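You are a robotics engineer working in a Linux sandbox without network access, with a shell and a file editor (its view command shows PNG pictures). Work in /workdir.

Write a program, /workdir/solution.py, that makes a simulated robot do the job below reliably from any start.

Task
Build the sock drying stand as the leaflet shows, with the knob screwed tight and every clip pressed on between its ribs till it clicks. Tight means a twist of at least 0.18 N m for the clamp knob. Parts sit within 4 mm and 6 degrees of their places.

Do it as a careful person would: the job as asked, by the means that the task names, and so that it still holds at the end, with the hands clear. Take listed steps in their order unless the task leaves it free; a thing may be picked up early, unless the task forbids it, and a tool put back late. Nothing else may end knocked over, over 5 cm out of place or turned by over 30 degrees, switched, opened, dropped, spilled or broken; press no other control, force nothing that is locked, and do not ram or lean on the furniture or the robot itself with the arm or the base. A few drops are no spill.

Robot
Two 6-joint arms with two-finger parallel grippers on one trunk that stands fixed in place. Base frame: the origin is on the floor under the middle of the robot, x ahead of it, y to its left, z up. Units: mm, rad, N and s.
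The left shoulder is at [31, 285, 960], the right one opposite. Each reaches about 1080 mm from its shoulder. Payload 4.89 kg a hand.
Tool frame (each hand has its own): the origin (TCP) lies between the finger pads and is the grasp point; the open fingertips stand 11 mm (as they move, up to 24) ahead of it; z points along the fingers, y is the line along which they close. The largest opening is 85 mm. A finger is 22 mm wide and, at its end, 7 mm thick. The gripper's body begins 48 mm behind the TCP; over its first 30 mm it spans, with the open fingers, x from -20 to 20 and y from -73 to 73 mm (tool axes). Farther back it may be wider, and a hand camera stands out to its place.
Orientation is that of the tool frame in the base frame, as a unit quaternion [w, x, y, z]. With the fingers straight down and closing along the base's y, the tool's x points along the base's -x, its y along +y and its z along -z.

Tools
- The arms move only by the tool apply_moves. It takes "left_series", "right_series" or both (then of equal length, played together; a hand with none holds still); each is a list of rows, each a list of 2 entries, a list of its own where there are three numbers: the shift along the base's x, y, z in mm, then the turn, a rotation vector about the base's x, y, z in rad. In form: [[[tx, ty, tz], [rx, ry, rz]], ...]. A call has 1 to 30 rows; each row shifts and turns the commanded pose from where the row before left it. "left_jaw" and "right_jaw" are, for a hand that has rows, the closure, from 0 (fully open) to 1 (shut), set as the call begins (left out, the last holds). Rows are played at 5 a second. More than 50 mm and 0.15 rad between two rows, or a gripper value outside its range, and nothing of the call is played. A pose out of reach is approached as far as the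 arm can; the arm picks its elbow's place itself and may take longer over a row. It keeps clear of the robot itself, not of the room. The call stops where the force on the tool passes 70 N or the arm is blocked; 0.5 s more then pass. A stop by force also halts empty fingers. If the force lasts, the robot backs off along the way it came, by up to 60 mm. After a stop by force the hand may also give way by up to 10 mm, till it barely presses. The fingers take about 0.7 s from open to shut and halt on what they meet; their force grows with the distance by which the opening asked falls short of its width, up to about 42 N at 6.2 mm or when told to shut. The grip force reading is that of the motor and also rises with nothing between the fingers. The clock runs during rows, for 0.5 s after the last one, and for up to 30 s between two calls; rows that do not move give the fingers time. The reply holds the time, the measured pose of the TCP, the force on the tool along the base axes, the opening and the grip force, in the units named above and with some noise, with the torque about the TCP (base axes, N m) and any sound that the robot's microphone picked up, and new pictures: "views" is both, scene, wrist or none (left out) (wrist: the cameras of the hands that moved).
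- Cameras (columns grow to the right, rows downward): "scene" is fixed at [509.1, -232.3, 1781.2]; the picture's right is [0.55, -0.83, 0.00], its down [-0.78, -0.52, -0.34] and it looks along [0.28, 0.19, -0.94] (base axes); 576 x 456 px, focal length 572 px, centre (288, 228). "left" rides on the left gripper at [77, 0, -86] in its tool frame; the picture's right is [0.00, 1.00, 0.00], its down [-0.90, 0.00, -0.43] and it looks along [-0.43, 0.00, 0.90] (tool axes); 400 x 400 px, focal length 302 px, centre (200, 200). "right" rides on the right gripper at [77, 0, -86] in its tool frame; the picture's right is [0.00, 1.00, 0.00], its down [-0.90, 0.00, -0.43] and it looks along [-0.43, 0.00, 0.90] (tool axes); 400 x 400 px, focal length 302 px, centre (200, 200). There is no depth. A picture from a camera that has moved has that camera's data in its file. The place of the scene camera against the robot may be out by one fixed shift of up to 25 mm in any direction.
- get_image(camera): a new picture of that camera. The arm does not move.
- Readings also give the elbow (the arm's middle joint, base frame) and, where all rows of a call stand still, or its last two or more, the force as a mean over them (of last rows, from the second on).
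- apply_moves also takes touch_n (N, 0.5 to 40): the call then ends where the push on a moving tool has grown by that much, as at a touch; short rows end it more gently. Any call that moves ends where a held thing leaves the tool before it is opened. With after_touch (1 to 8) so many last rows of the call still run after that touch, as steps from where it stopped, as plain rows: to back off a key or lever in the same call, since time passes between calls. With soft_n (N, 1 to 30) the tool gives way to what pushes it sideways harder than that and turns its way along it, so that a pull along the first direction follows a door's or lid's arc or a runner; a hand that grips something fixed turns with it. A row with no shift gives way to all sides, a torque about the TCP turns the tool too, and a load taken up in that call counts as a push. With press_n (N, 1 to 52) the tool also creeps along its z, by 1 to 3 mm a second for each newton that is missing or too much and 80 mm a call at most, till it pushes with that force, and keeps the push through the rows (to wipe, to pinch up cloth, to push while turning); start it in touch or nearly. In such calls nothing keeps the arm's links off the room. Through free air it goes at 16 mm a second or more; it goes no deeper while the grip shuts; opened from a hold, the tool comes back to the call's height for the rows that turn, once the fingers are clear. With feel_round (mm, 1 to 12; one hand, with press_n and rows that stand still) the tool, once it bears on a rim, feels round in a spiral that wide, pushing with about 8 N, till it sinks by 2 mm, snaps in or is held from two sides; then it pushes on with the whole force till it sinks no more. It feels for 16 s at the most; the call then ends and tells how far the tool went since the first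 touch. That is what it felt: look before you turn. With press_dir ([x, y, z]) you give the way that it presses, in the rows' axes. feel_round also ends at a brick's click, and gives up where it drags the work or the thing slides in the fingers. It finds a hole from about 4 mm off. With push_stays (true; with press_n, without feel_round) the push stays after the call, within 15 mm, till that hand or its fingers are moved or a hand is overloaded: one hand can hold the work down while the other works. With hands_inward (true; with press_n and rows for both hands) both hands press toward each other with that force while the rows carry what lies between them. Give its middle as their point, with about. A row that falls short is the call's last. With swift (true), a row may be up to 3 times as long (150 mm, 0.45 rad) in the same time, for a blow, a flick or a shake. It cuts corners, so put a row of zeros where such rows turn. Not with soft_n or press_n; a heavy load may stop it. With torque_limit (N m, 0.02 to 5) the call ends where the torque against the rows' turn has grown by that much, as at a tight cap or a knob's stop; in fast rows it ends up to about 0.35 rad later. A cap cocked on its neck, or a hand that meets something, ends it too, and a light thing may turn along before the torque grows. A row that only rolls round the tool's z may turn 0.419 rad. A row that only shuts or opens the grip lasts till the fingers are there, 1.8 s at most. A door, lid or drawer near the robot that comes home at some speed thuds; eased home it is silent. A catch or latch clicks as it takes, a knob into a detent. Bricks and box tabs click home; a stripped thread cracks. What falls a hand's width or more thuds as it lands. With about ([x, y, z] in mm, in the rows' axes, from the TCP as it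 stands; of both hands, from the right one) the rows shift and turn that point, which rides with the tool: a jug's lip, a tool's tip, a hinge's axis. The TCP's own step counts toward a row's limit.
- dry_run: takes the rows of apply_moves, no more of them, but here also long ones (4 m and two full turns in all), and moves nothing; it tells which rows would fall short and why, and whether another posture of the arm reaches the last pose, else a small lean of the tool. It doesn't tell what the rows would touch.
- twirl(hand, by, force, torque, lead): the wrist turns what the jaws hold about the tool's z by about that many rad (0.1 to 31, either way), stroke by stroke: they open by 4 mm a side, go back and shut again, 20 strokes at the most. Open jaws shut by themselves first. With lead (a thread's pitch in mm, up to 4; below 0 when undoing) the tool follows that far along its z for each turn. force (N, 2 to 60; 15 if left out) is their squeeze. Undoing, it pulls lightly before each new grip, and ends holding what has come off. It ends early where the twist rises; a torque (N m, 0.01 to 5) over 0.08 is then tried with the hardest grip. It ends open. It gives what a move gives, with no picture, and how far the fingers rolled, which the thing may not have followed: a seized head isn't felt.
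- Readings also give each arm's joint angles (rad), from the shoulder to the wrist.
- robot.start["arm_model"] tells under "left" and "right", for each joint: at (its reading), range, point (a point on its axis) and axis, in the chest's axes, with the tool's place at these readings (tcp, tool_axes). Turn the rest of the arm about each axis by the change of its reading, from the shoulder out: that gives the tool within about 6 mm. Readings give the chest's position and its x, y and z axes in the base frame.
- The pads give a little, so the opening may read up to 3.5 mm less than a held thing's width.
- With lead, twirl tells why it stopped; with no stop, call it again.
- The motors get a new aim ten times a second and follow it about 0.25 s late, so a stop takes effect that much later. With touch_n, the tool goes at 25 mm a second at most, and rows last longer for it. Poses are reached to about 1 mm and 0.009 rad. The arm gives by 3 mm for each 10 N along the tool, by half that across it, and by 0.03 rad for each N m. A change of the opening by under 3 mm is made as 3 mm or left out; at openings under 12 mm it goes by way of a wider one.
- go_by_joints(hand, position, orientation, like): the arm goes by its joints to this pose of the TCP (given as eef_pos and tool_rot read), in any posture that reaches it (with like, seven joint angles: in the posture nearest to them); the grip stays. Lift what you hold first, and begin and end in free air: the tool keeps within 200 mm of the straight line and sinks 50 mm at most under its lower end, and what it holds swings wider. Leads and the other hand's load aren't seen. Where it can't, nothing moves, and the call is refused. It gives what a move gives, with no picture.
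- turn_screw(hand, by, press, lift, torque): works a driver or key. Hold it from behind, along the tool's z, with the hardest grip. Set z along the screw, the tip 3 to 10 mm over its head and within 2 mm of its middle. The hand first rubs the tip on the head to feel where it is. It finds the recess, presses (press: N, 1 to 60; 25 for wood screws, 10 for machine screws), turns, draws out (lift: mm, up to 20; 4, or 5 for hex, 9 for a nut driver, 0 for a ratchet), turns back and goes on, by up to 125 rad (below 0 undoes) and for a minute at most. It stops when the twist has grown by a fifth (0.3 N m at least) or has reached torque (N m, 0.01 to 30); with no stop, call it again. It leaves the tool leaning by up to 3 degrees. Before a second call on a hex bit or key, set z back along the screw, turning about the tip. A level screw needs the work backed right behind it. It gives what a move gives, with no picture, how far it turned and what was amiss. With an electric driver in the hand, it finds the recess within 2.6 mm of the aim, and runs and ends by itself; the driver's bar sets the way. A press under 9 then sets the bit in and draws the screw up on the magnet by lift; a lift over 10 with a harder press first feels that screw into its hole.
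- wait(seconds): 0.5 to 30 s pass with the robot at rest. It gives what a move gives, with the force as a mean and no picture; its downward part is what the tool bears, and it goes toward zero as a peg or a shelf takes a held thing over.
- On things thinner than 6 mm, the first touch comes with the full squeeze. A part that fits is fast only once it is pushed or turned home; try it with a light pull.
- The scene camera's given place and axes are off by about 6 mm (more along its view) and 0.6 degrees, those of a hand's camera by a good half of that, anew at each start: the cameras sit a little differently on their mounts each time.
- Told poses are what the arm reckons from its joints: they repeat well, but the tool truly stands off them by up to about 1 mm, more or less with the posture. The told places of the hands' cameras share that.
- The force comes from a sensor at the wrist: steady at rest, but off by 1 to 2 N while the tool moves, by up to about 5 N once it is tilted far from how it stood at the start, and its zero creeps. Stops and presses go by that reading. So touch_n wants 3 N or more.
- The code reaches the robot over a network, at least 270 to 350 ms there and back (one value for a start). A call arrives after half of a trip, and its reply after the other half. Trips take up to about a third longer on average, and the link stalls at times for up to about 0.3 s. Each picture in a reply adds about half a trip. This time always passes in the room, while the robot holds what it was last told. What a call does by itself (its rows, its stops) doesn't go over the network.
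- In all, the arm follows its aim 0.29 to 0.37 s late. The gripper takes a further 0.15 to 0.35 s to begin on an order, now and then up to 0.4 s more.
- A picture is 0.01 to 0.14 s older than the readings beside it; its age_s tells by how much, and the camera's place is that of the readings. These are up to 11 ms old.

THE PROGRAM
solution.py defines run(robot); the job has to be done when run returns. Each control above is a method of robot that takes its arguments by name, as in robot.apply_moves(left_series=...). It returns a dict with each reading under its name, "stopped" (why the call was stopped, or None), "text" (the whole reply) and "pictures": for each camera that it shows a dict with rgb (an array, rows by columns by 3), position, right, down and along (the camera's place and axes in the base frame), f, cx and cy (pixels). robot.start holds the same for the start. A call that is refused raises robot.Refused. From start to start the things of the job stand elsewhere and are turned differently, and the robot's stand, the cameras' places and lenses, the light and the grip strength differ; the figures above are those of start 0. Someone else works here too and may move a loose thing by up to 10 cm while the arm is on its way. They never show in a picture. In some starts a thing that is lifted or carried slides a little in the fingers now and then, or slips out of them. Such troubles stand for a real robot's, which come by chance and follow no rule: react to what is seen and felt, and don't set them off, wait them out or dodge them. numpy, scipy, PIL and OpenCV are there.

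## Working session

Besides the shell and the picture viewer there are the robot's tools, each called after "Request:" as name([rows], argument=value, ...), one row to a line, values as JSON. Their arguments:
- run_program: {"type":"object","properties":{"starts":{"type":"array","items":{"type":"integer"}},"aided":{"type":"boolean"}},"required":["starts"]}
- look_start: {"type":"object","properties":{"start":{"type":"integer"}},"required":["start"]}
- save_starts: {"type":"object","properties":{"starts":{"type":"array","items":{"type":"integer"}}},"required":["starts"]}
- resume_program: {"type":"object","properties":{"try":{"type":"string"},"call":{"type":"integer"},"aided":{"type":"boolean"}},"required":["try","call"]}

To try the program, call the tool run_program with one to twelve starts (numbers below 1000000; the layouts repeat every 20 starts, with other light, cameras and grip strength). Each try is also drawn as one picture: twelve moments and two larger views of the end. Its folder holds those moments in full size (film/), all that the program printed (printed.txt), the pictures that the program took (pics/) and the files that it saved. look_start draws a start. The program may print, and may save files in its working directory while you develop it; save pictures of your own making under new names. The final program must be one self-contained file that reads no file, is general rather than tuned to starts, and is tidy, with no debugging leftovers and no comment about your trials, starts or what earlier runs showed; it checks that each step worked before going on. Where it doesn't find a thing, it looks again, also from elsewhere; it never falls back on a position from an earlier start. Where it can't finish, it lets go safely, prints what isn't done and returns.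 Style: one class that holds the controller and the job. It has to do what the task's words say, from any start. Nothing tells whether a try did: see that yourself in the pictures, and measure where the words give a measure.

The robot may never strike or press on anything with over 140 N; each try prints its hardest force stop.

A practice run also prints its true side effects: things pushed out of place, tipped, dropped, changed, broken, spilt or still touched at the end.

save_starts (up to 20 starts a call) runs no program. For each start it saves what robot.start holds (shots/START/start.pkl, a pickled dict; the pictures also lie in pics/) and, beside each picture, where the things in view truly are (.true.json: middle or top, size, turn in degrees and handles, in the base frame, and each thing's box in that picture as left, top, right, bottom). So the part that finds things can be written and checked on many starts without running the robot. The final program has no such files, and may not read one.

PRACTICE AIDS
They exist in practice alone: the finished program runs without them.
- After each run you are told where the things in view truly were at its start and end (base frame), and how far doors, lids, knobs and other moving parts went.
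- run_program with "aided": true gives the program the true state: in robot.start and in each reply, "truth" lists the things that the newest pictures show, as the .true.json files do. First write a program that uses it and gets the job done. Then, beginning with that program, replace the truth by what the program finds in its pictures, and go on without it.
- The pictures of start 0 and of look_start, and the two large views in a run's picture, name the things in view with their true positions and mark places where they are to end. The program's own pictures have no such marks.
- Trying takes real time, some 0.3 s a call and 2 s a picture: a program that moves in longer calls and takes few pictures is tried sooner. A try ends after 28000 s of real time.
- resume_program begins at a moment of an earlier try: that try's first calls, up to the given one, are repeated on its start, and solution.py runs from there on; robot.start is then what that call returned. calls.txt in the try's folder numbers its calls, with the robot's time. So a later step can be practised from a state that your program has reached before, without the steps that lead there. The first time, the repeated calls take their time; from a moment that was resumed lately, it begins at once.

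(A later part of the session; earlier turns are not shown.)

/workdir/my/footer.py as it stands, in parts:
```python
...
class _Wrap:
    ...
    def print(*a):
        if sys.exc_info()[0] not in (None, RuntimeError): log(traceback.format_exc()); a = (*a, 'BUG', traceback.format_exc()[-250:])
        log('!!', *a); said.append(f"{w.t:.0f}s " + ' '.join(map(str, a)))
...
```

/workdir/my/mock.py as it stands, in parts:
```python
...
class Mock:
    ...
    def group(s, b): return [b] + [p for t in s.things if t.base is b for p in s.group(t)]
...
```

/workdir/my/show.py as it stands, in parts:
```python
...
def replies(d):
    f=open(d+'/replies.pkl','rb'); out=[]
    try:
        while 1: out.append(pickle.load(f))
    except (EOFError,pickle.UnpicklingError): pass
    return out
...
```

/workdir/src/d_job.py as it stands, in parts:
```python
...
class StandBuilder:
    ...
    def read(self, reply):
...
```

Request:
run_program(starts=[400,401,402,403,404,405,406,407,408,409,410,411], aided=false)

```text
start 400: the program ran to its end; ended at 918 s after 295 calls; force stops 0; side effects: none; picture: runs/022_start400/film.png
truly, at the start (base frame, mm): stand foot middle [884.0, -57.0, 762.0], turned -145.0 degrees; square pole middle [690.0, 296.0, 753.0], turned 89.0 degrees; arm hub middle [685.0, -123.0, 752.0], turned 87.0 degrees; stand arm middle [799.0, 325.0, 762.0], turned -94.0 degrees; stand arm middle [799.0, 145.0, 746.0], turned 54.0 degrees; stand arm middle [1078.0, 207.0, 746.0], turned 80.0 degrees; stand arm middle [998.0, 355.0, 749.0], turned 81.0 degrees; clamp knob middle [674.0, -350.0, 751.0], turned 107.0 degrees; blue sock clip middle [851.0, -239.0, 766.0], turned -65.0 degrees; blue sock clip middle [747.0,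 -287.0, 766.0], turned -81.0 degrees; blue sock clip middle [752.0, -365.0, 766.0], turned -68.0 degrees; blue sock clip middle [750.0, -435.0, 748.0], turned -6.0 degrees; yellow sock clip middle [922.0, -276.0, 766.0], turned -92.0 degrees; yellow sock clip middle [956.0, -235.0, 766.0], turned -107.0 degrees; yellow sock clip middle [975.0, -344.0, 766.0], turned -67.0 degrees; yellow sock clip middle [925.0, -413.0, 748.0], turned -178.0 degrees
truly, at the end (base frame, mm): stand foot middle [723.0, -64.0, 762.0], turned -103.0 degrees; square pole middle [723.0, -64.0, 867.0], turned 167.0 degrees; arm hub middle [723.0, -64.0, 942.0], turned 76.0 degrees; stand arm middle [703.0, -143.0, 952.0], turned -104.0 degrees; stand arm middle [743.0, 15.0, 952.0], turned 76.0 degrees; stand arm middle [643.0, -45.0, 952.0], turned 166.0 degrees; stand arm middle [802.0, -84.0, 952.0], turned -14.0 degrees; clamp knob middle [723.0, -64.0, 979.0], turned 154.0 degrees; blue sock clip middle [740.0, 6.0, 946.0], turned -104.0 degrees; blue sock clip middle [705.0, -134.0, 946.0], turned -105.0 degrees; blue sock clip middle [653.0, -47.0, 947.0], turned -15.0 degrees; blue sock clip middle [793.0, -82.0, 946.0], turned -15.0 degrees; yellow sock clip middle [691.0, -188.0, 946.0], turned -104.0 degrees; yellow sock clip middle [753.0, 60.0, 946.0], turned -104.0 degrees; yellow sock clip middle [847.0, -95.0, 946.0], turned -14.0 degrees; yellow sock clip middle [598.0, -34.0, 947.0], turned 166.0 degrees
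Setback: the foot is not where it was.
The stand is built.

start 401: the program ran to its end; ended at 785 s after 254 calls; force stops 0; side effects: none; picture: runs/022_start401/film.png
truly, at the start (base frame, mm): stand foot middle [818.0, -15.0, 762.0], turned 49.0 degrees; square pole middle [672.0, 286.0, 753.0], turned 102.0 degrees; arm hub middle [674.0, -211.0, 752.0], turned -136.0 degrees; stand arm middle [1094.0, 392.0, 746.0], turned -113.0 degrees; stand arm middle [844.0, 317.0, 762.0], turned -94.0 degrees; stand arm middle [738.0, 200.0, 746.0], turned -91.0 degrees; stand arm middle [878.0, 221.0, 746.0], turned 13.0 degrees; clamp knob middle [702.0, -377.0, 751.0], turned 156.0 degrees; blue sock clip middle [823.0, -214.0, 766.0], turned -76.0 degrees; blue sock clip middle [798.0, -296.0, 748.0], turned 114.0 degrees; blue sock clip middle [851.0, -410.0, 766.0], turned -75.0 degrees; blue sock clip middle [850.0, -450.0, 766.0], turned -93.0 degrees; yellow sock clip middle [936.0, -203.0, 766.0], turned -116.0 degrees; yellow sock clip middle [959.0, -293.0, 766.0], turned -94.0 degrees; yellow sock clip middle [867.0, -356.0, 766.0], turned -90.0 degrees; yellow sock clip middle [973.0, -475.0, 766.0], turned -111.0 degrees
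truly, at the end (base frame, mm): stand foot middle [718.0, -46.0, 762.0], turned 77.0 degrees; square pole middle [718.0, -46.0, 867.0], turned 167.0 degrees; arm hub middle [719.0, -46.0, 942.0], turned -104.0 degrees; stand arm middle [798.0, -66.0, 952.0], turned -13.0 degrees; stand arm middle [699.0, -126.0, 952.0], turned -103.0 degrees; stand arm middle [737.0, 33.0, 952.0], turned 78.0 degrees; stand arm middle [639.0, -27.0, 952.0], turned 166.0 degrees; clamp knob middle [718.0, -46.0, 979.0], turned -163.0 degrees; blue sock clip middle [649.0, -29.0, 947.0], turned -14.0 degrees; blue sock clip middle [789.0, -63.0, 947.0], turned 166.0 degrees; blue sock clip middle [735.0, 24.0, 946.0], turned -103.0 degrees; blue sock clip middle [701.0, -116.0, 946.0], turned -104.0 degrees; yellow sock clip middle [747.0, 78.0, 946.0], turned -103.0 degrees; yellow sock clip middle [843.0, -76.0, 947.0], turned 166.0 degrees; yellow sock clip middle [688.0, -171.0, 946.0], turned -104.0 degrees; yellow sock clip middle [595.0, -16.0, 946.0], turned -14.0 degrees
Setback: the fingers did not get the arm.
The stand is built.

start 402: the program ran to its end; ended at 874 s after 274 calls; force stops 0; side effects: none; picture: runs/022_start402/film.png
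truly, at the start (base frame, mm): stand foot middle [707.0, 79.0, 762.0], turned 70.0 degrees; square pole middle [639.0, 330.0, 753.0], turned 93.0 degrees; arm hub middle [753.0, -93.0, 752.0], turned 43.0 degrees; stand arm middle [901.0, 378.0, 762.0], turned -85.0 degrees; stand arm middle [779.0, 423.0, 746.0], turned -62.0 degrees; stand arm middle [794.0, 287.0, 746.0], turned 16.0 degrees; stand arm middle [914.0, 176.0, 746.0], turned -179.0 degrees; clamp knob middle [694.0, -198.0, 751.0], turned -97.0 degrees; blue sock clip middle [794.0, -187.0, 766.0], turned -112.0 degrees; blue sock clip middle [837.0, -112.0, 766.0], turned -83.0 degrees; blue sock clip middle [799.0, -253.0, 748.0], turned -78.0 degrees; blue sock clip middle [759.0, -367.0, 766.0], turned -64.0 degrees; yellow sock clip middle [918.0, -172.0, 766.0], turned -70.0 degrees; yellow sock clip middle [931.0, -242.0, 766.0], turned -108.0 degrees; yellow sock clip middle [998.0, -240.0, 766.0], turned -122.0 degrees; yellow sock clip middle [952.0, -326.0, 748.0], turned 137.0 degrees
truly, at the end (base frame, mm): stand foot middle [714.0, -2.0, 762.0], turned 77.0 degrees; square pole middle [714.0, -2.0, 867.0], turned 167.0 degrees; arm hub middle [714.0, -2.0, 942.0], turned 76.0 degrees; stand arm middle [695.0, -81.0, 952.0], turned -103.0 degrees; stand arm middle [733.0, 78.0, 952.0], turned 77.0 degrees; stand arm middle [793.0, -23.0, 952.0], turned -15.0 degrees; stand arm middle [635.0, 18.0, 952.0], turned 166.0 degrees; clamp knob middle [714.0, -2.0, 979.0], turned -153.0 degrees; blue sock clip middle [697.0, -72.0, 946.0], turned -104.0 degrees; blue sock clip middle [784.0, -20.0, 946.0], turned -15.0 degrees; blue sock clip middle [644.0, 16.0, 946.0], turned 167.0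 degrees; blue sock clip middle [731.0, 68.0, 947.0], turned -104.0 degrees; yellow sock clip middle [590.0, 29.0, 946.0], turned -14.0 degrees; yellow sock clip middle [684.0, -126.0, 946.0], turned -103.0 degrees; yellow sock clip middle [838.0, -34.0, 946.0], turned 166.0 degrees; yellow sock clip middle [744.0, 123.0, 947.0], turned -103.0 degrees
Setback: the yellow slipped out of the hand.
The stand is built.

start 403: the program ran to its end; ended at 1139 s after 377 calls; force stops 0; side effects: none; picture: runs/022_start403/film.png
truly, at the start (base frame, mm): stand foot middle [851.0, 27.0, 762.0], turned 155.0 degrees; square pole middle [704.0, 412.0, 753.0], turned 98.0 degrees; arm hub middle [852.0, -454.0, 752.0], turned -72.0 degrees; stand arm middle [827.0, 431.0, 762.0], turned -92.0 degrees; stand arm middle [872.0, 430.0, 762.0], turned -92.0 degrees; stand arm middle [973.0, 301.0, 746.0], turned -88.0 degrees; stand arm middle [836.0, 276.0, 746.0], turned 89.0 degrees; clamp knob middle [719.0, -204.0, 751.0], turned -78.0 degrees; blue sock clip middle [814.0, -179.0, 766.0], turned -114.0 degrees; blue sock clip middle [843.0, -232.0, 766.0], turned -123.0 degrees; blue sock clip middle [813.0, -282.0, 766.0], turned -110.0 degrees; blue sock clip middle [908.0, -284.0, 766.0], turned -86.0 degrees; yellow sock clip middle [892.0, -160.0, 766.0], turned -118.0 degrees; yellow sock clip middle [970.0, -216.0, 748.0], turned 112.0 degrees; yellow sock clip middle [1027.0, -306.0, 766.0], turned -56.0 degrees; yellow sock clip middle [913.0, -349.0, 766.0], turned -122.0 degrees
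truly, at the end (base frame, mm): stand foot middle [763.0, -4.0, 762.0], turned 167.0 degrees; square pole middle [763.0, -4.0, 867.0], turned 167.0 degrees; arm hub middle [763.0, -4.0, 942.0], turned -14.0 degrees; stand arm middle [781.0, 75.0, 952.0], turned 78.0 degrees; stand arm middle [741.0, -83.0, 952.0], turned -106.0 degrees; stand arm middle [684.0, 17.0, 952.0], turned 165.0 degrees; stand arm middle [843.0, -24.0, 952.0], turned -13.0 degrees; clamp knob middle [763.0, -4.0, 979.0], turned -117.0 degrees; blue sock clip middle [779.0, 66.0, 946.0], turned -102.0 degrees; blue sock clip middle [744.0, -74.0, 946.0], turned -107.0 degrees; blue sock clip middle [833.0, -22.0, 946.0], turned -13.0 degrees; blue sock clip middle [694.0, 14.0, 947.0], turned -15.0 degrees; yellow sock clip middle [729.0, -128.0, 946.0], turned -105.0 degrees; yellow sock clip middle [888.0, -35.0, 946.0], turned 167.0 degrees; yellow sock clip middle [640.0, 29.0, 946.0], turned -15.0 degrees; yellow sock clip middle [790.0, 121.0, 946.0], turned -101.0 degrees
Setback: the fingers did not get the arm.
Setback: the yellow slipped out of the hand.
Setback: the yellow does not go into its seat.
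Setback: the yellow slipped out of the hand.
Setback: the yellow slipped out of the hand.
The stand is built.

start 404: the program ran to its end; ended at 1024 s after 339 calls; force stops 0; side effects: none; picture: runs/022_start404/film.png
truly, at the start (base frame, mm): stand foot middle [849.0, 9.0, 762.0], turned -6.0 degrees; square pole middle [713.0, 384.0, 753.0], turned 92.0 degrees; arm hub middle [719.0, -377.0, 752.0], turned 47.0 degrees; stand arm middle [653.0, 408.0, 746.0], turned -95.0 degrees; stand arm middle [819.0, 421.0, 762.0], turned -92.0 degrees; stand arm middle [881.0, 196.0, 746.0], turned 163.0 degrees; stand arm middle [1103.0, 346.0, 746.0], turned -100.0 degrees; clamp knob middle [730.0, -180.0, 751.0], turned 154.0 degrees; blue sock clip middle [850.0, -153.0, 748.0], turned 39.0 degrees; blue sock clip middle [808.0, -241.0, 748.0], turned -174.0 degrees; blue sock clip middle [816.0, -294.0, 766.0], turned -95.0 degrees; blue sock clip middle [911.0, -307.0, 766.0], turned -85.0 degrees; yellow sock clip middle [938.0, -140.0, 766.0], turned -117.0 degrees; yellow sock clip middle [947.0, -227.0, 748.0], turned 18.0 degrees; yellow sock clip middle [995.0, -331.0, 748.0], turned 125.0 degrees; yellow sock clip middle [888.0, -390.0, 766.0], turned -75.0 degrees
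truly, at the end (base frame, mm): stand foot middle [722.0, -47.0, 762.0], turned -13.0 degrees; square pole middle [722.0, -47.0, 867.0], turned 167.0 degrees; arm hub middle [722.0, -47.0, 942.0], turned 76.0 degrees; stand arm middle [802.0, -66.0, 952.0], turned -13.0 degrees; stand arm middle [704.0, -126.0, 952.0], turned -103.0 degrees; stand arm middle [740.0, 33.0, 952.0], turned 78.0 degrees; stand arm middle [643.0, -26.0, 952.0], turned 166.0 degrees; clamp knob middle [722.0, -47.0, 979.0], turned 111.0 degrees; blue sock clip middle [738.0, 24.0, 946.0], turned -103.0 degrees; blue sock clip middle [653.0, -29.0, 946.0], turned 166.0 degrees; blue sock clip middle [706.0, -117.0, 946.0], turned -103.0 degrees; blue sock clip middle [792.0, -64.0, 947.0], turned -14.0 degrees; yellow sock clip middle [750.0, 78.0, 946.0], turned -103.0 degrees; yellow sock clip middle [598.0, -15.0, 946.0], turned -15.0 degrees; yellow sock clip middle [847.0, -77.0, 947.0], turned 167.0 degrees; yellow sock clip middle [693.0, -171.0, 946.0], turned -103.0 degrees
Setback: the blue does not go into its seat.
The stand is built.

start 405: the program ran to its end; ended at 744 s after 235 calls; force stops 0; side effects: none; picture: runs/022_start405/film.png
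truly, at the start (base frame, mm): stand foot middle [820.0, -38.0, 762.0], turned 180.0 degrees; square pole middle [691.0, 315.0, 753.0], turned 86.0 degrees; arm hub middle [696.0, -306.0, 752.0], turned 121.0 degrees; stand arm middle [629.0, 255.0, 746.0], turned 91.0 degrees; stand arm middle [866.0, 329.0, 762.0], turned -102.0 degrees; stand arm middle [780.0, 172.0, 746.0], turned -64.0 degrees; stand arm middle [963.0, 164.0, 746.0], turned -174.0 degrees; clamp knob middle [703.0, -440.0, 751.0], turned -116.0 degrees; blue sock clip middle [825.0, -182.0, 766.0], turned -103.0 degrees; blue sock clip middle [810.0, -325.0, 748.0], turned -156.0 degrees; blue sock clip middle [919.0, -349.0, 766.0], turned -82.0 degrees; blue sock clip middle [808.0, -469.0, 766.0], turned -66.0 degrees; yellow sock clip middle [940.0, -280.0, 766.0], turned -125.0 degrees; yellow sock clip middle [1005.0, -288.0, 766.0], turned -108.0 degrees; yellow sock clip middle [957.0, -412.0, 766.0], turned -108.0 degrees; yellow sock clip middle [804.0, -407.0, 766.0], turned -121.0 degrees
truly, at the end (base frame, mm): stand foot middle [722.0, -49.0, 762.0], turned 165.0 degrees; square pole middle [722.0, -49.0, 867.0], turned 165.0 degrees; arm hub middle [722.0, -48.0, 942.0], turned 165.0 degrees; stand arm middle [800.0, -71.0, 952.0], turned -16.0 degrees; stand arm middle [700.0, -127.0, 952.0], turned -106.0 degrees; stand arm middle [744.0, 30.0, 952.0], turned 75.0 degrees; stand arm middle [643.0, -27.0, 952.0], turned 165.0 degrees; clamp knob middle [722.0, -49.0, 979.0], turned -70.0 degrees; blue sock clip middle [741.0, 21.0, 946.0], turned -105.0 degrees; blue sock clip middle [702.0, -117.0, 946.0], turned 74.0 degrees; blue sock clip middle [652.0, -30.0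, 947.0], turned -15.0 degrees; blue sock clip middle [791.0, -69.0, 947.0], turned -17.0 degrees; yellow sock clip middle [756.0, 75.0, 946.0], turned -105.0 degrees; yellow sock clip middle [845.0, -84.0, 946.0], turned 164.0 degrees; yellow sock clip middle [598.0, -15.0, 946.0], turned -14.0 degrees; yellow sock clip middle [687.0, -171.0, 946.0], turned -106.0 degrees
The stand is built.

start 406: the program ran to its end; ended at 1077 s after 369 calls; force stops 0; side effects: none; picture: runs/022_start406/film.png
truly, at the start (base frame, mm): stand foot middle [742.0, 38.0, 762.0], turned -24.0 degrees; square pole middle [700.0, 381.0, 753.0], turned 90.0 degrees; arm hub middle [936.0, -94.0, 752.0], turned -163.0 degrees; stand arm middle [647.0, 335.0, 746.0], turned -96.0 degrees; stand arm middle [917.0, 277.0, 746.0], turned -93.0 degrees; stand arm middle [855.0, 390.0, 762.0], turned -77.0 degrees; stand arm middle [899.0, 400.0, 762.0], turned -77.0 degrees; clamp knob middle [756.0, -268.0, 751.0], turned -71.0 degrees; blue sock clip middle [781.0, -164.0, 766.0], turned -89.0 degrees; blue sock clip middle [855.0, -220.0, 766.0], turned -96.0 degrees; blue sock clip middle [842.0, -283.0, 748.0], turned 150.0 degrees; blue sock clip middle [805.0, -402.0, 748.0], turned 49.0 degrees; yellow sock clip middle [935.0, -160.0, 766.0], turned -99.0 degrees; yellow sock clip middle [950.0, -234.0, 748.0], turned -161.0 degrees; yellow sock clip middle [918.0, -309.0, 766.0], turned -86.0 degrees; yellow sock clip middle [1040.0, -358.0, 766.0], turned -125.0 degrees
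truly, at the end (base frame, mm): stand foot middle [714.0, -63.0, 762.0], turned -13.0 degrees; arm hub middle [713.0, -63.0, 942.0], turned 167.0 degrees; stand arm middle [634.0, -43.0, 952.0], turned 166.0 degrees; stand arm middle [793.0, -81.0, 952.0], turned -12.0 degrees; stand arm middle [695.0, -142.0, 952.0], turned -103.0 degrees; stand arm middle [732.0, 17.0, 952.0], turned 77.0 degrees; clamp knob middle [713.0, -63.0, 979.0], turned -20.0 degrees; blue sock clip middle [730.0, 8.0, 947.0], turned -103.0 degrees; blue sock clip middle [697.0, -133.0, 946.0], turned -104.0 degrees; blue sock clip middle [644.0, -45.0, 946.0], turned 167.0 degrees; blue sock clip middle [784.0, -79.0, 946.0], turned 166.0 degrees; yellow sock clip middle [684.0, -187.0, 946.0], turned -104.0 degrees; yellow sock clip middle [838.0, -91.0, 946.0], turned 168.0 degrees; yellow sock clip middle [743.0, 62.0, 946.0], turned -103.0 degrees; yellow sock clip middle [589.0, -32.0, 946.0], turned -14.0 degrees; wooden batten middle [833.0, 387.0, 752.0], turned -77.0 degrees
Setback: the arm slipped out of the hand.
Setback: the knob does not go into its seat.
The stand is built.

start 407: the program ran to its end; ended at 771 s after 247 calls; force stops 0; side effects: none; picture: runs/022_start407/film.png
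truly, at the start (base frame, mm): stand foot middle [876.0, 112.0, 762.0], turned -166.0 degrees; square pole middle [649.0, 337.0, 753.0], turned 81.0 degrees; arm hub middle [687.0, -407.0, 752.0], turned 76.0 degrees; stand arm middle [783.0, 293.0, 746.0], turned 38.0 degrees; stand arm middle [816.0, 434.0, 762.0], turned -102.0 degrees; stand arm middle [1033.0, 247.0, 746.0], turned 75.0 degrees; stand arm middle [904.0, 415.0, 762.0], turned -102.0 degrees; clamp knob middle [763.0, -249.0, 751.0], turned -118.0 degrees; blue sock clip middle [759.0, -174.0, 766.0], turned -122.0 degrees; blue sock clip middle [841.0, -236.0, 766.0], turned -99.0 degrees; blue sock clip middle [751.0, -323.0, 766.0], turned -68.0 degrees; blue sock clip middle [821.0, -332.0, 766.0], turned -67.0 degrees; yellow sock clip middle [855.0, -140.0, 748.0], turned 111.0 degrees; yellow sock clip middle [920.0, -200.0, 766.0], turned -85.0 degrees; yellow sock clip middle [979.0, -238.0, 766.0], turned -82.0 degrees; yellow sock clip middle [1001.0, -359.0, 766.0], turned -84.0 degrees
truly, at the end (base frame, mm): stand foot middle [720.0, -47.0, 762.0], turned 166.0 degrees; square pole middle [720.0, -47.0, 867.0], turned 166.0 degrees; arm hub middle [720.0, -47.0, 942.0], turned 75.0 degrees; stand arm middle [799.0, -68.0, 952.0], turned -15.0 degrees; stand arm middle [740.0, 33.0, 952.0], turned 76.0 degrees; stand arm middle [641.0, -25.0, 952.0], turned 165.0 degrees; stand arm middle [699.0, -126.0, 952.0], turned -104.0 degrees; clamp knob middle [720.0, -47.0, 979.0], turned -161.0 degrees; blue sock clip middle [789.0, -66.0, 946.0], turned -15.0 degrees; blue sock clip middle [702.0, -117.0, 946.0], turned -104.0 degrees; blue sock clip middle [738.0, 23.0, 947.0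], turned -104.0 degrees; blue sock clip middle [651.0, -28.0, 946.0], turned -15.0 degrees; yellow sock clip middle [751.0, 78.0, 947.0], turned -105.0 degrees; yellow sock clip middle [688.0, -171.0, 946.0], turned -105.0 degrees; yellow sock clip middle [597.0, -13.0, 946.0], turned -15.0 degrees; yellow sock clip middle [843.0, -81.0, 946.0], turned -15.0 degrees
The stand is built.

start 408: the program ran to its end; ended at 784 s after 257 calls; force stops 0; side effects: none; picture: runs/022_start408/film.png
truly, at the start (base frame, mm): stand foot middle [906.0, -99.0, 762.0], turned -89.0 degrees; square pole middle [675.0, 276.0, 753.0], turned 77.0 degrees; arm hub middle [710.0, -150.0, 752.0], turned -79.0 degrees; stand arm middle [851.0, 47.0, 746.0], turned 164.0 degrees; stand arm middle [1005.0, 227.0, 746.0], turned -60.0 degrees; stand arm middle [862.0, 257.0, 762.0], turned -110.0 degrees; stand arm middle [839.0, 420.0, 746.0], turned -60.0 degrees; clamp knob middle [680.0, -434.0, 751.0], turned -54.0 degrees; blue sock clip middle [813.0, -244.0, 766.0], turned -79.0 degrees; blue sock clip middle [763.0, -296.0, 766.0], turned -83.0 degrees; blue sock clip middle [821.0, -380.0, 766.0], turned -81.0 degrees; blue sock clip middle [949.0, -339.0, 766.0], turned -110.0 degrees; yellow sock clip middle [963.0, -238.0, 766.0], turned -87.0 degrees; yellow sock clip middle [905.0, -290.0, 766.0], turned -76.0 degrees; yellow sock clip middle [1043.0, -367.0, 766.0], turned -93.0 degrees; yellow sock clip middle [907.0, -479.0, 766.0], turned -77.0 degrees
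truly, at the end (base frame, mm): stand foot middle [726.0, -62.0, 762.0], turned -103.0 degrees; square pole middle [726.0, -62.0, 867.0], turned 167.0 degrees; arm hub middle [726.0, -62.0, 942.0], turned -104.0 degrees; stand arm middle [805.0, -81.0, 952.0], turned -13.0 degrees; stand arm middle [647.0, -42.0, 952.0], turned 166.0 degrees; stand arm middle [706.0, -141.0, 952.0], turned -104.0 degrees; stand arm middle [744.0, 18.0, 952.0], turned 77.0 degrees; clamp knob middle [726.0, -62.0, 979.0], turned 18.0 degrees; blue sock clip middle [709.0, -132.0, 947.0], turned -103.0 degrees; blue sock clip middle [742.0, 8.0, 946.0], turned -103.0 degrees; blue sock clip middle [796.0, -79.0, 946.0], turned -14.0 degrees; blue sock clip middle [656.0, -44.0, 946.0], turned -14.0 degrees; yellow sock clip middle [755.0, 63.0, 946.0], turned -103.0 degrees; yellow sock clip middle [602.0, -30.0, 946.0], turned -14.0 degrees; yellow sock clip middle [695.0, -186.0, 947.0], turned -104.0 degrees; yellow sock clip middle [850.0, -92.0, 946.0], turned -14.0 degrees
Setback: the arm slipped out of the hand.
The stand is built.

start 409: the program ran to its end; ended at 1271 s after 453 calls; force stops 0; side effects: none; picture: runs/022_start409/film.png
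truly, at the start (base frame, mm): stand foot middle [902.0, 94.0, 762.0], turned 179.0 degrees; square pole middle [736.0, 171.0, 753.0], turned 34.0 degrees; arm hub middle [723.0, 21.0, 752.0], turned 39.0 degrees; stand arm middle [716.0, 362.0, 746.0], turned -19.0 degrees; stand arm middle [712.0, 580.0, 746.0], turned 10.0 degrees; stand arm middle [889.0, 317.0, 746.0], turned 63.0 degrees; stand arm middle [940.0, 352.0, 746.0], turned 73.0 degrees; clamp knob middle [746.0, -160.0, 751.0], turned -92.0 degrees; blue sock clip middle [804.0, -67.0, 748.0], turned 177.0 degrees; blue sock clip middle [835.0, -127.0, 766.0], turned -90.0 degrees; blue sock clip middle [823.0, -192.0, 748.0], turned -92.0 degrees; blue sock clip middle [745.0, -273.0, 766.0], turned -96.0 degrees; yellow sock clip middle [929.0, -36.0, 766.0], turned -71.0 degrees; yellow sock clip middle [974.0, -115.0, 748.0], turned -13.0 degrees; yellow sock clip middle [959.0, -194.0, 766.0], turned -85.0 degrees; yellow sock clip middle [924.0, -279.0, 766.0], turned -108.0 degrees
truly, at the end (base frame, mm): stand foot middle [717.0, -1.0, 762.0], turned 167.0 degrees; square pole middle [717.0, -1.0, 867.0], turned 78.0 degrees; arm hub middle [717.0, -1.0, 942.0], turned 77.0 degrees; stand arm middle [736.0, 78.0, 952.0], turned 76.0 degrees; stand arm middle [700.0, -81.0, 952.0], turned -102.0 degrees; stand arm middle [637.0, 18.0, 952.0], turned 166.0 degrees; stand arm middle [797.0, -18.0, 952.0], turned -12.0 degrees; clamp knob middle [717.0, -1.0, 979.0], turned -108.0 degrees; blue sock clip middle [647.0, 16.0, 946.0], turned 168.0 degrees; blue sock clip middle [734.0, 69.0, 946.0], turned -104.0 degrees; blue sock clip middle [787.0, -16.0, 946.0], turned 166.0 degrees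; blue sock clip middle [702.0, -72.0, 947.0], turned -102.0 degrees; yellow sock clip middle [690.0, -127.0, 947.0], turned -102.0 degrees; yellow sock clip middle [842.0, -28.0, 946.0], turned 168.0 degrees; yellow sock clip middle [593.0, 29.0, 946.0], turned -14.0 degrees; yellow sock clip middle [748.0, 123.0, 946.0], turned -104.0 degrees
Setback: the arm slipped out of the hand.
Setback: the yellow does not go into its seat.
The stand is built.

start 410: the program ran to its end; ended at 922 s after 282 calls; force stops 0; side effects: none; picture: runs/022_start410/film.png
truly, at the start (base frame, mm): stand foot middle [727.0, 19.0, 762.0], turned 33.0 degrees; square pole middle [674.0, 411.0, 753.0], turned 81.0 degrees; arm hub middle [671.0, -293.0, 752.0], turned -123.0 degrees; stand arm middle [654.0, 212.0, 746.0], turned 116.0 degrees; stand arm middle [924.0, 120.0, 746.0], turned 45.0 degrees; stand arm middle [872.0, 243.0, 746.0], turned -168.0 degrees; stand arm middle [921.0, 429.0, 762.0], turned -83.0 degrees; clamp knob middle [765.0, -327.0, 751.0], turned -163.0 degrees; blue sock clip middle [714.0, -172.0, 748.0], turned -175.0 degrees; blue sock clip middle [809.0, -222.0, 748.0], turned 130.0 degrees; blue sock clip middle [839.0, -303.0, 766.0], turned -90.0 degrees; blue sock clip middle [842.0, -372.0, 766.0], turned -66.0 degrees; yellow sock clip middle [964.0, -99.0, 748.0], turned -149.0 degrees; yellow sock clip middle [911.0, -182.0, 766.0], turned -61.0 degrees; yellow sock clip middle [1004.0, -302.0, 748.0], turned 140.0 degrees; yellow sock clip middle [897.0, -264.0, 766.0], turned -75.0 degrees
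truly, at the end (base frame, mm): stand foot middle [717.0, -46.0, 762.0], turned -13.0 degrees; square pole middle [717.0, -46.0, 867.0], turned 167.0 degrees; arm hub middle [717.0, -46.0, 942.0], turned -104.0 degrees; stand arm middle [736.0, 33.0, 952.0], turned 77.0 degrees; stand arm middle [638.0, -27.0, 952.0], turned 167.0 degrees; stand arm middle [797.0, -67.0, 952.0], turned -14.0 degrees; stand arm middle [699.0, -126.0, 952.0], turned -103.0 degrees; clamp knob middle [717.0, -46.0, 979.0], turned 173.0 degrees; blue sock clip middle [701.0, -116.0, 946.0], turned 77.0 degrees; blue sock clip middle [734.0, 24.0, 946.0], turned -103.0 degrees; blue sock clip middle [787.0, -64.0, 946.0], turned -15.0 degrees; blue sock clip middle [647.0, -29.0, 947.0], turned -14.0 degrees; yellow sock clip middle [746.0, 78.0, 946.0], turned -103.0 degrees; yellow sock clip middle [841.0, -78.0, 946.0], turned -14.0 degrees; yellow sock clip middle [688.0, -171.0, 946.0], turned 77.0 degrees; yellow sock clip middle [593.0, -17.0, 947.0], turned -14.0 degrees
Setback: the fingers did not get the arm.
The stand is built.

start 411: the program ran to its end; ended at 926 s after 286 calls; force stops 0; side effects: none; picture: runs/022_start411/film.png
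truly, at the start (base frame, mm): stand foot middle [740.0, -69.0, 762.0], turned 168.0 degrees; square pole middle [667.0, 230.0, 753.0], turned 88.0 degrees; arm hub middle [690.0, -265.0, 752.0], turned -22.0 degrees; stand arm middle [725.0, 125.0, 746.0], turned 85.0 degrees; stand arm middle [842.0, 112.0, 746.0], turned -40.0 degrees; stand arm middle [994.0, 189.0, 746.0], turned 81.0 degrees; stand arm middle [989.0, 352.0, 746.0], turned 179.0 degrees; clamp knob middle [698.0, -387.0, 751.0], turned -126.0 degrees; blue sock clip middle [952.0, -175.0, 748.0], turned -138.0 degrees; blue sock clip middle [768.0, -320.0, 766.0], turned -100.0 degrees; blue sock clip middle [785.0, -374.0, 748.0], turned 91.0 degrees; blue sock clip middle [805.0, -490.0, 766.0], turned -71.0 degrees; yellow sock clip middle [816.0, -261.0, 766.0], turned -62.0 degrees; yellow sock clip middle [915.0, -259.0, 766.0], turned -61.0 degrees; yellow sock clip middle [929.0, -393.0, 766.0], turned -120.0 degrees; yellow sock clip middle [947.0, -327.0, 766.0], turned -55.0 degrees
truly, at the end (base frame, mm): stand foot middle [721.0, -58.0, 762.0], turned 167.0 degrees; square pole middle [721.0, -58.0, 867.0], turned 77.0 degrees; arm hub middle [721.0, -58.0, 942.0], turned -13.0 degrees; stand arm middle [740.0, 22.0, 952.0], turned 77.0 degrees; stand arm middle [703.0, -137.0, 952.0], turned -103.0 degrees; stand arm middle [642.0, -38.0, 952.0], turned 166.0 degrees; stand arm middle [801.0, -77.0, 952.0], turned -14.0 degrees; clamp knob middle [721.0, -58.0, 979.0], turned -161.0 degrees; blue sock clip middle [652.0, -40.0, 946.0], turned -14.0 degrees; blue sock clip middle [705.0, -128.0, 946.0], turned -103.0 degrees; blue sock clip middle [791.0, -75.0, 946.0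], turned 166.0 degrees; blue sock clip middle [738.0, 13.0, 947.0], turned 77.0 degrees; yellow sock clip middle [846.0, -89.0, 946.0], turned -13.0 degrees; yellow sock clip middle [597.0, -27.0, 946.0], turned -13.0 degrees; yellow sock clip middle [751.0, 67.0, 947.0], turned -103.0 degrees; yellow sock clip middle [692.0, -182.0, 946.0], turned -103.0 degrees
Setback: the pole slipped out of the hand.
Setback: the arm slipped out of the hand.
Setback: the arm slipped out of the hand.
Setback: the blue slipped out of the hand.
The stand is built.
```

View /workdir/runs/022_start403/film.png

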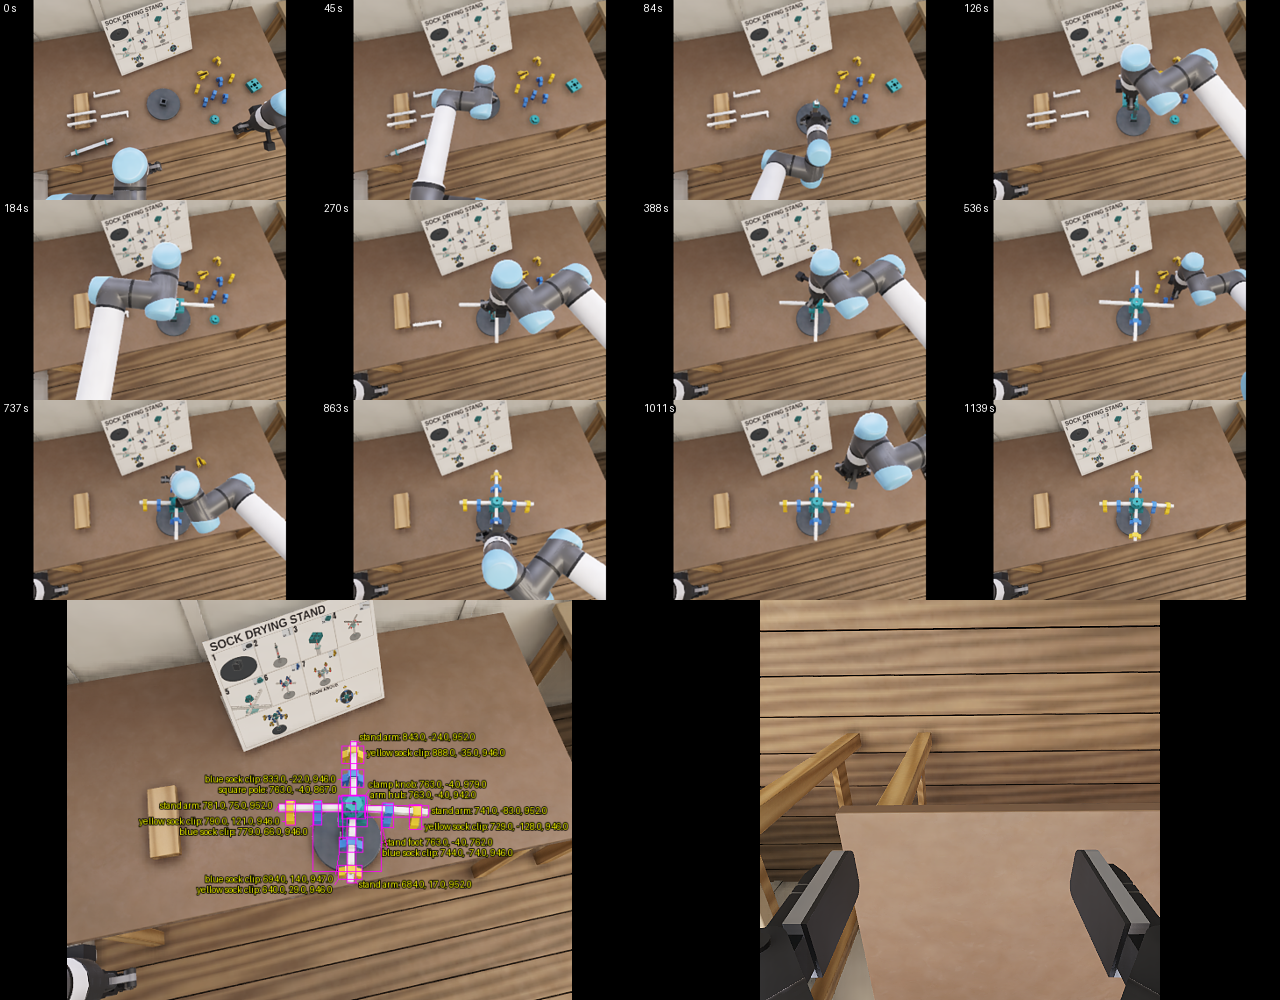

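```bash
cd /workdir; ls runs/022_start403 runs/022_start403/film | head -40; sed -n 1,6p runs/022_start403/calls.txt | cut -c1-300; grep -n "torque_limit" runs/022_start403/calls.txt | cut -c1-200 | head -12
```

```text
runs/022_start403:
calls.txt
film
film.png
pics
printed.txt
solution.py

runs/022_start403/film:
00_0s.png
01_45s.png
02_84s.png
03_126s.png
04_184s.png
05_270s.png
06_388s.png
07_536s.png
08_737s.png
09_863s.png
10_1011s.png
11_1139s.png
1 2.9 s apply_moves
2 5.5 s apply_moves
3 8.1 s apply_moves
4 11.4 s apply_moves
5 14.0 s apply_moves
6 16.6 s apply_moves
```

```bash
cd /workdir && cat > tmp/place.py <<'E'
import pickle,sys,glob,re,numpy as np
def load(d):
    f=open(d+'/replies.pkl','rb'); out=[pickle.load(f)]
    while 1:
        try: out.append(pickle.load(f))
        except EOFError: return out
def wrap(a): return (a+45)%90-45
def state(r):
    T=r['truth']; return T['things'] if isinstance(T,dict) else T
for run in sys.argv[1:]:
  for d in sorted(glob.glob(f'runs/{run}_start*')):
    rs=load(d); L=open(d+'/log.txt').read().split('\n')
    try: i=next(k for k,l in enumerate(L) if l.startswith('tighten'))
    except StopIteration: continue
    n0=int(next(re.match(r'\s+#(\d+)',l).group(1) for l in L[i:] if re.match(r'\s+#(\d+)',l)))
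    n1=next(n for n in range(n0,len(rs)) if rs[n].get('pictures'))
    nb=next(n for n in range(n0,0,-1) if rs[n].get('pictures'))
    ne=next(n for n in range(len(rs)-1,0,-1) if rs[n].get('pictures'))
    out=[]; last={}
    for n in range(1,ne+1):
        if not rs[n].get('truth'): continue
        for t in state(rs[n]):
            k=t['name']
            if 'hub' in k or 'foot' in k or 'pole' in k: last[k.split()[-1]]=t
        if 'hub' in last:
          for t in state(rs[n]):
            if t['centre'][2]>930 and ('stand arm' in t['name'] or 'yellow' in t['name']) and t['centre'][2]<957:
                v=np.subtract(t['centre'],last['hub']['centre']); q=int(round((np.degrees(np.arctan2(v[1],v[0]))+13)/90))%4
                last[t['name'][0]+str(q)]=t
        if n in (nb,n1,ne):
            f=last['foot']['yaw']
            out.append(f"f{wrap(f):.0f} p{wrap(last['pole']['yaw']-f):+.0f} h{wrap(last['hub']['yaw']-f):+.0f} a"+''.join(f"{wrap(last['s%d'%q]['yaw']-f):+.0f}" if 's%d'%q in last else ' ?' for q in range(4)))
    e=[]
    for q in range(4):
        if 'y%d'%q in last:
            v=np.subtract(last['y%d'%q]['centre'],last['foot']['centre'])[:2]; a=np.radians(wrap(np.degrees(np.arctan2(v[1],v[0]))-f)); e.append(round(float(128.4*a),1))
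    print(d[5:],' | '.join(out),e,'***' if e and max(map(abs,e))>4 else '')
E
python tmp/place.py 018 021 2>&1 | cut -c1-200
```

```text
018_start342 f-13 p+0 h+0 a+0+0+0+0 | f-13 p-1 h-2 a-1-1-2-1 | f-13 p-1 h-2 a-1-1-2-1 [] 
018_start343 f-13 p+0 h+1 a+1+1+1+1 | f-13 p-2 h-2 a-2-2-2-2 | f-13 p+0 h+0 a+0+0-1+0 [-0.4, -0.1, -1.1, -1.1] 
018_start344 f-13 p+0 h+0 a+0+0+0+0 | f-13 p-2 h-2 a-2-2-2-1 | f-13 p+0 h-1 a-1-1+0+0 [-2.3, -2.3, 0.6, -1.1] 
018_start345 f-13 p+0 h+0 a+0+0+0+0 | f-13 p-1 h-2 a-2-2-2-2 | f-13 p+0 h-2 a-2-2-1-4 [-4.5, -5.2, -4.3, -7.7] ***
018_start346 f-13 p+0 h+0 a+0+0+0+0 | f-13 p-2 h-2 a-2-2-2-2 | f-13 p+0 h+0 a+0-2-1+1 [-1.3, -3.3, -2.1, -0.1] 
018_start347 f-13 p+0 h+0 a+0+0+0+0 | f-14 p-2 h-1 a-1+0+0+0 | f-13 p+0 h+0 a+1-1+0+1 [1.8, -1.3, 0.8, 3.0] 
018_start349 f-13 p+0 h+0 a+0+0+0+0 | f-14 p-2 h-2 a-2-2-1-1 | f-14 p+0 h+0 a-1-1+0+1 [-2.0, -2.0, -0.1, 1.9] 
018_start350 f-13 p+0 h+0 a+0+0+0+0 | f-13 p-1 h-1 a-1-1-1-1 | f-13 p+0 h+0 a+1+1+0-1 [1.8, 1.8, -0.1, -3.3] 
018_start351 f-13 p+0 h+0 a+0+0+0+0 | f-13 p-1 h-3 a-2-2-2-2 | f-13 p+0 h-2 a-1-2-1-1 [-3.3, -4.3, -3.3, -3.3] ***
021_start352 f-13 p+0 h+0 a+0+0+0+0 | f-14 p+0 h+0 a+0+0+0+0 | f-14 p+0 h+0 a+0+0+0+0 [-1.1, -0.1, 1.1, -0.1] 
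021_start353 f-13 p+0 h+0 a+0+0+0+0 | f-13 p-1 h-1 a-1-1-1-1 | f-13 p+0 h-1 a-1+0-1-1 [-3.3, -0.4, -1.3, -2.1] 
021_start354 f-13 p+0 h-1 a-1-1-1-1 | f-13 p-3 h-3 a-3-3-3-3 | f-13 p+0 h-1 a+0-3-1-1 [-0.1, -6.2, -3.3, -2.3] ***
021_start355 f-13 p+0 h+0 a+0+0+0+0 | f-13 p-1 h-2 a-2-1-2-1 | f-13 p+0 h-1 a+0+0-1+0 [-0.1, 0.8, -2.3, -0.1] 
021_start356 f-14 p+0 h+0 a+0+0+0+0 | f-14 p-2 h-2 a-2-2-2-2 | f-14 p+0 h+0 a+0+0+0+0 [-0.1, -1.1, 0.2, -1.1] 
021_start357 f-13 p+0 h+0 a+0+0+0+0 | f-16 p+0 h-1 a-1+0+0-1 | f-16 p+0 h-1 a-1+0-1+0 [-2.9, 0.5, -1.7, -2.0] 
021_start358 f-13 p+0 h+0 a+0+0+0+0 | f-13 p-1 h-2 a-1-1-1-2 | f-13 p+0 h-1 a-1-1+0+0 [-2.3, -2.3, -1.1, -1.3] 
021_start359 f-13 p+0 h+1 a+1+1+1+1 | f-13 p-1 h-1 a-1-1+0-1 | f-13 p+0 h+0 a+0+0+1+1 [-0.4, -0.4, 2.0, -0.1] 
021_start360 f-13 p+0 h+0 a+0+0+0+0 | f-13 p-1 h-2 a-2-1-2-1 | f-13 p+0 h-1 a-2+0-1-1 [-4.3, -1.3, -2.6, -1.1] ***
021_start361 f-13 p+0 h+0 a+0+0+0+0 | f-13 p-2 h-3 a-2-3-3-3 | f-13 p+0 h-1 a-2-2-2-1 [-4.3, -4.5, -4.5, -3.0] ***
021_start363 f-13 p+0 h+0 a+0+0+0+0 | f-13 p-1 h-3 a-2-3-2-3 | f-13 p+0 h-1 a+0-2-2+0 [-0.1, -4.3, -4.3, -1.3] ***
021_start366 f-13 p+0 h+0 a+0+0+0+0 | f-13 p-2 h-3 a-2-3-2-2 | f-13 p+0 h-1 a+0-2-2-1 [-1.1, -4.3, -3.3, -2.3] ***
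```

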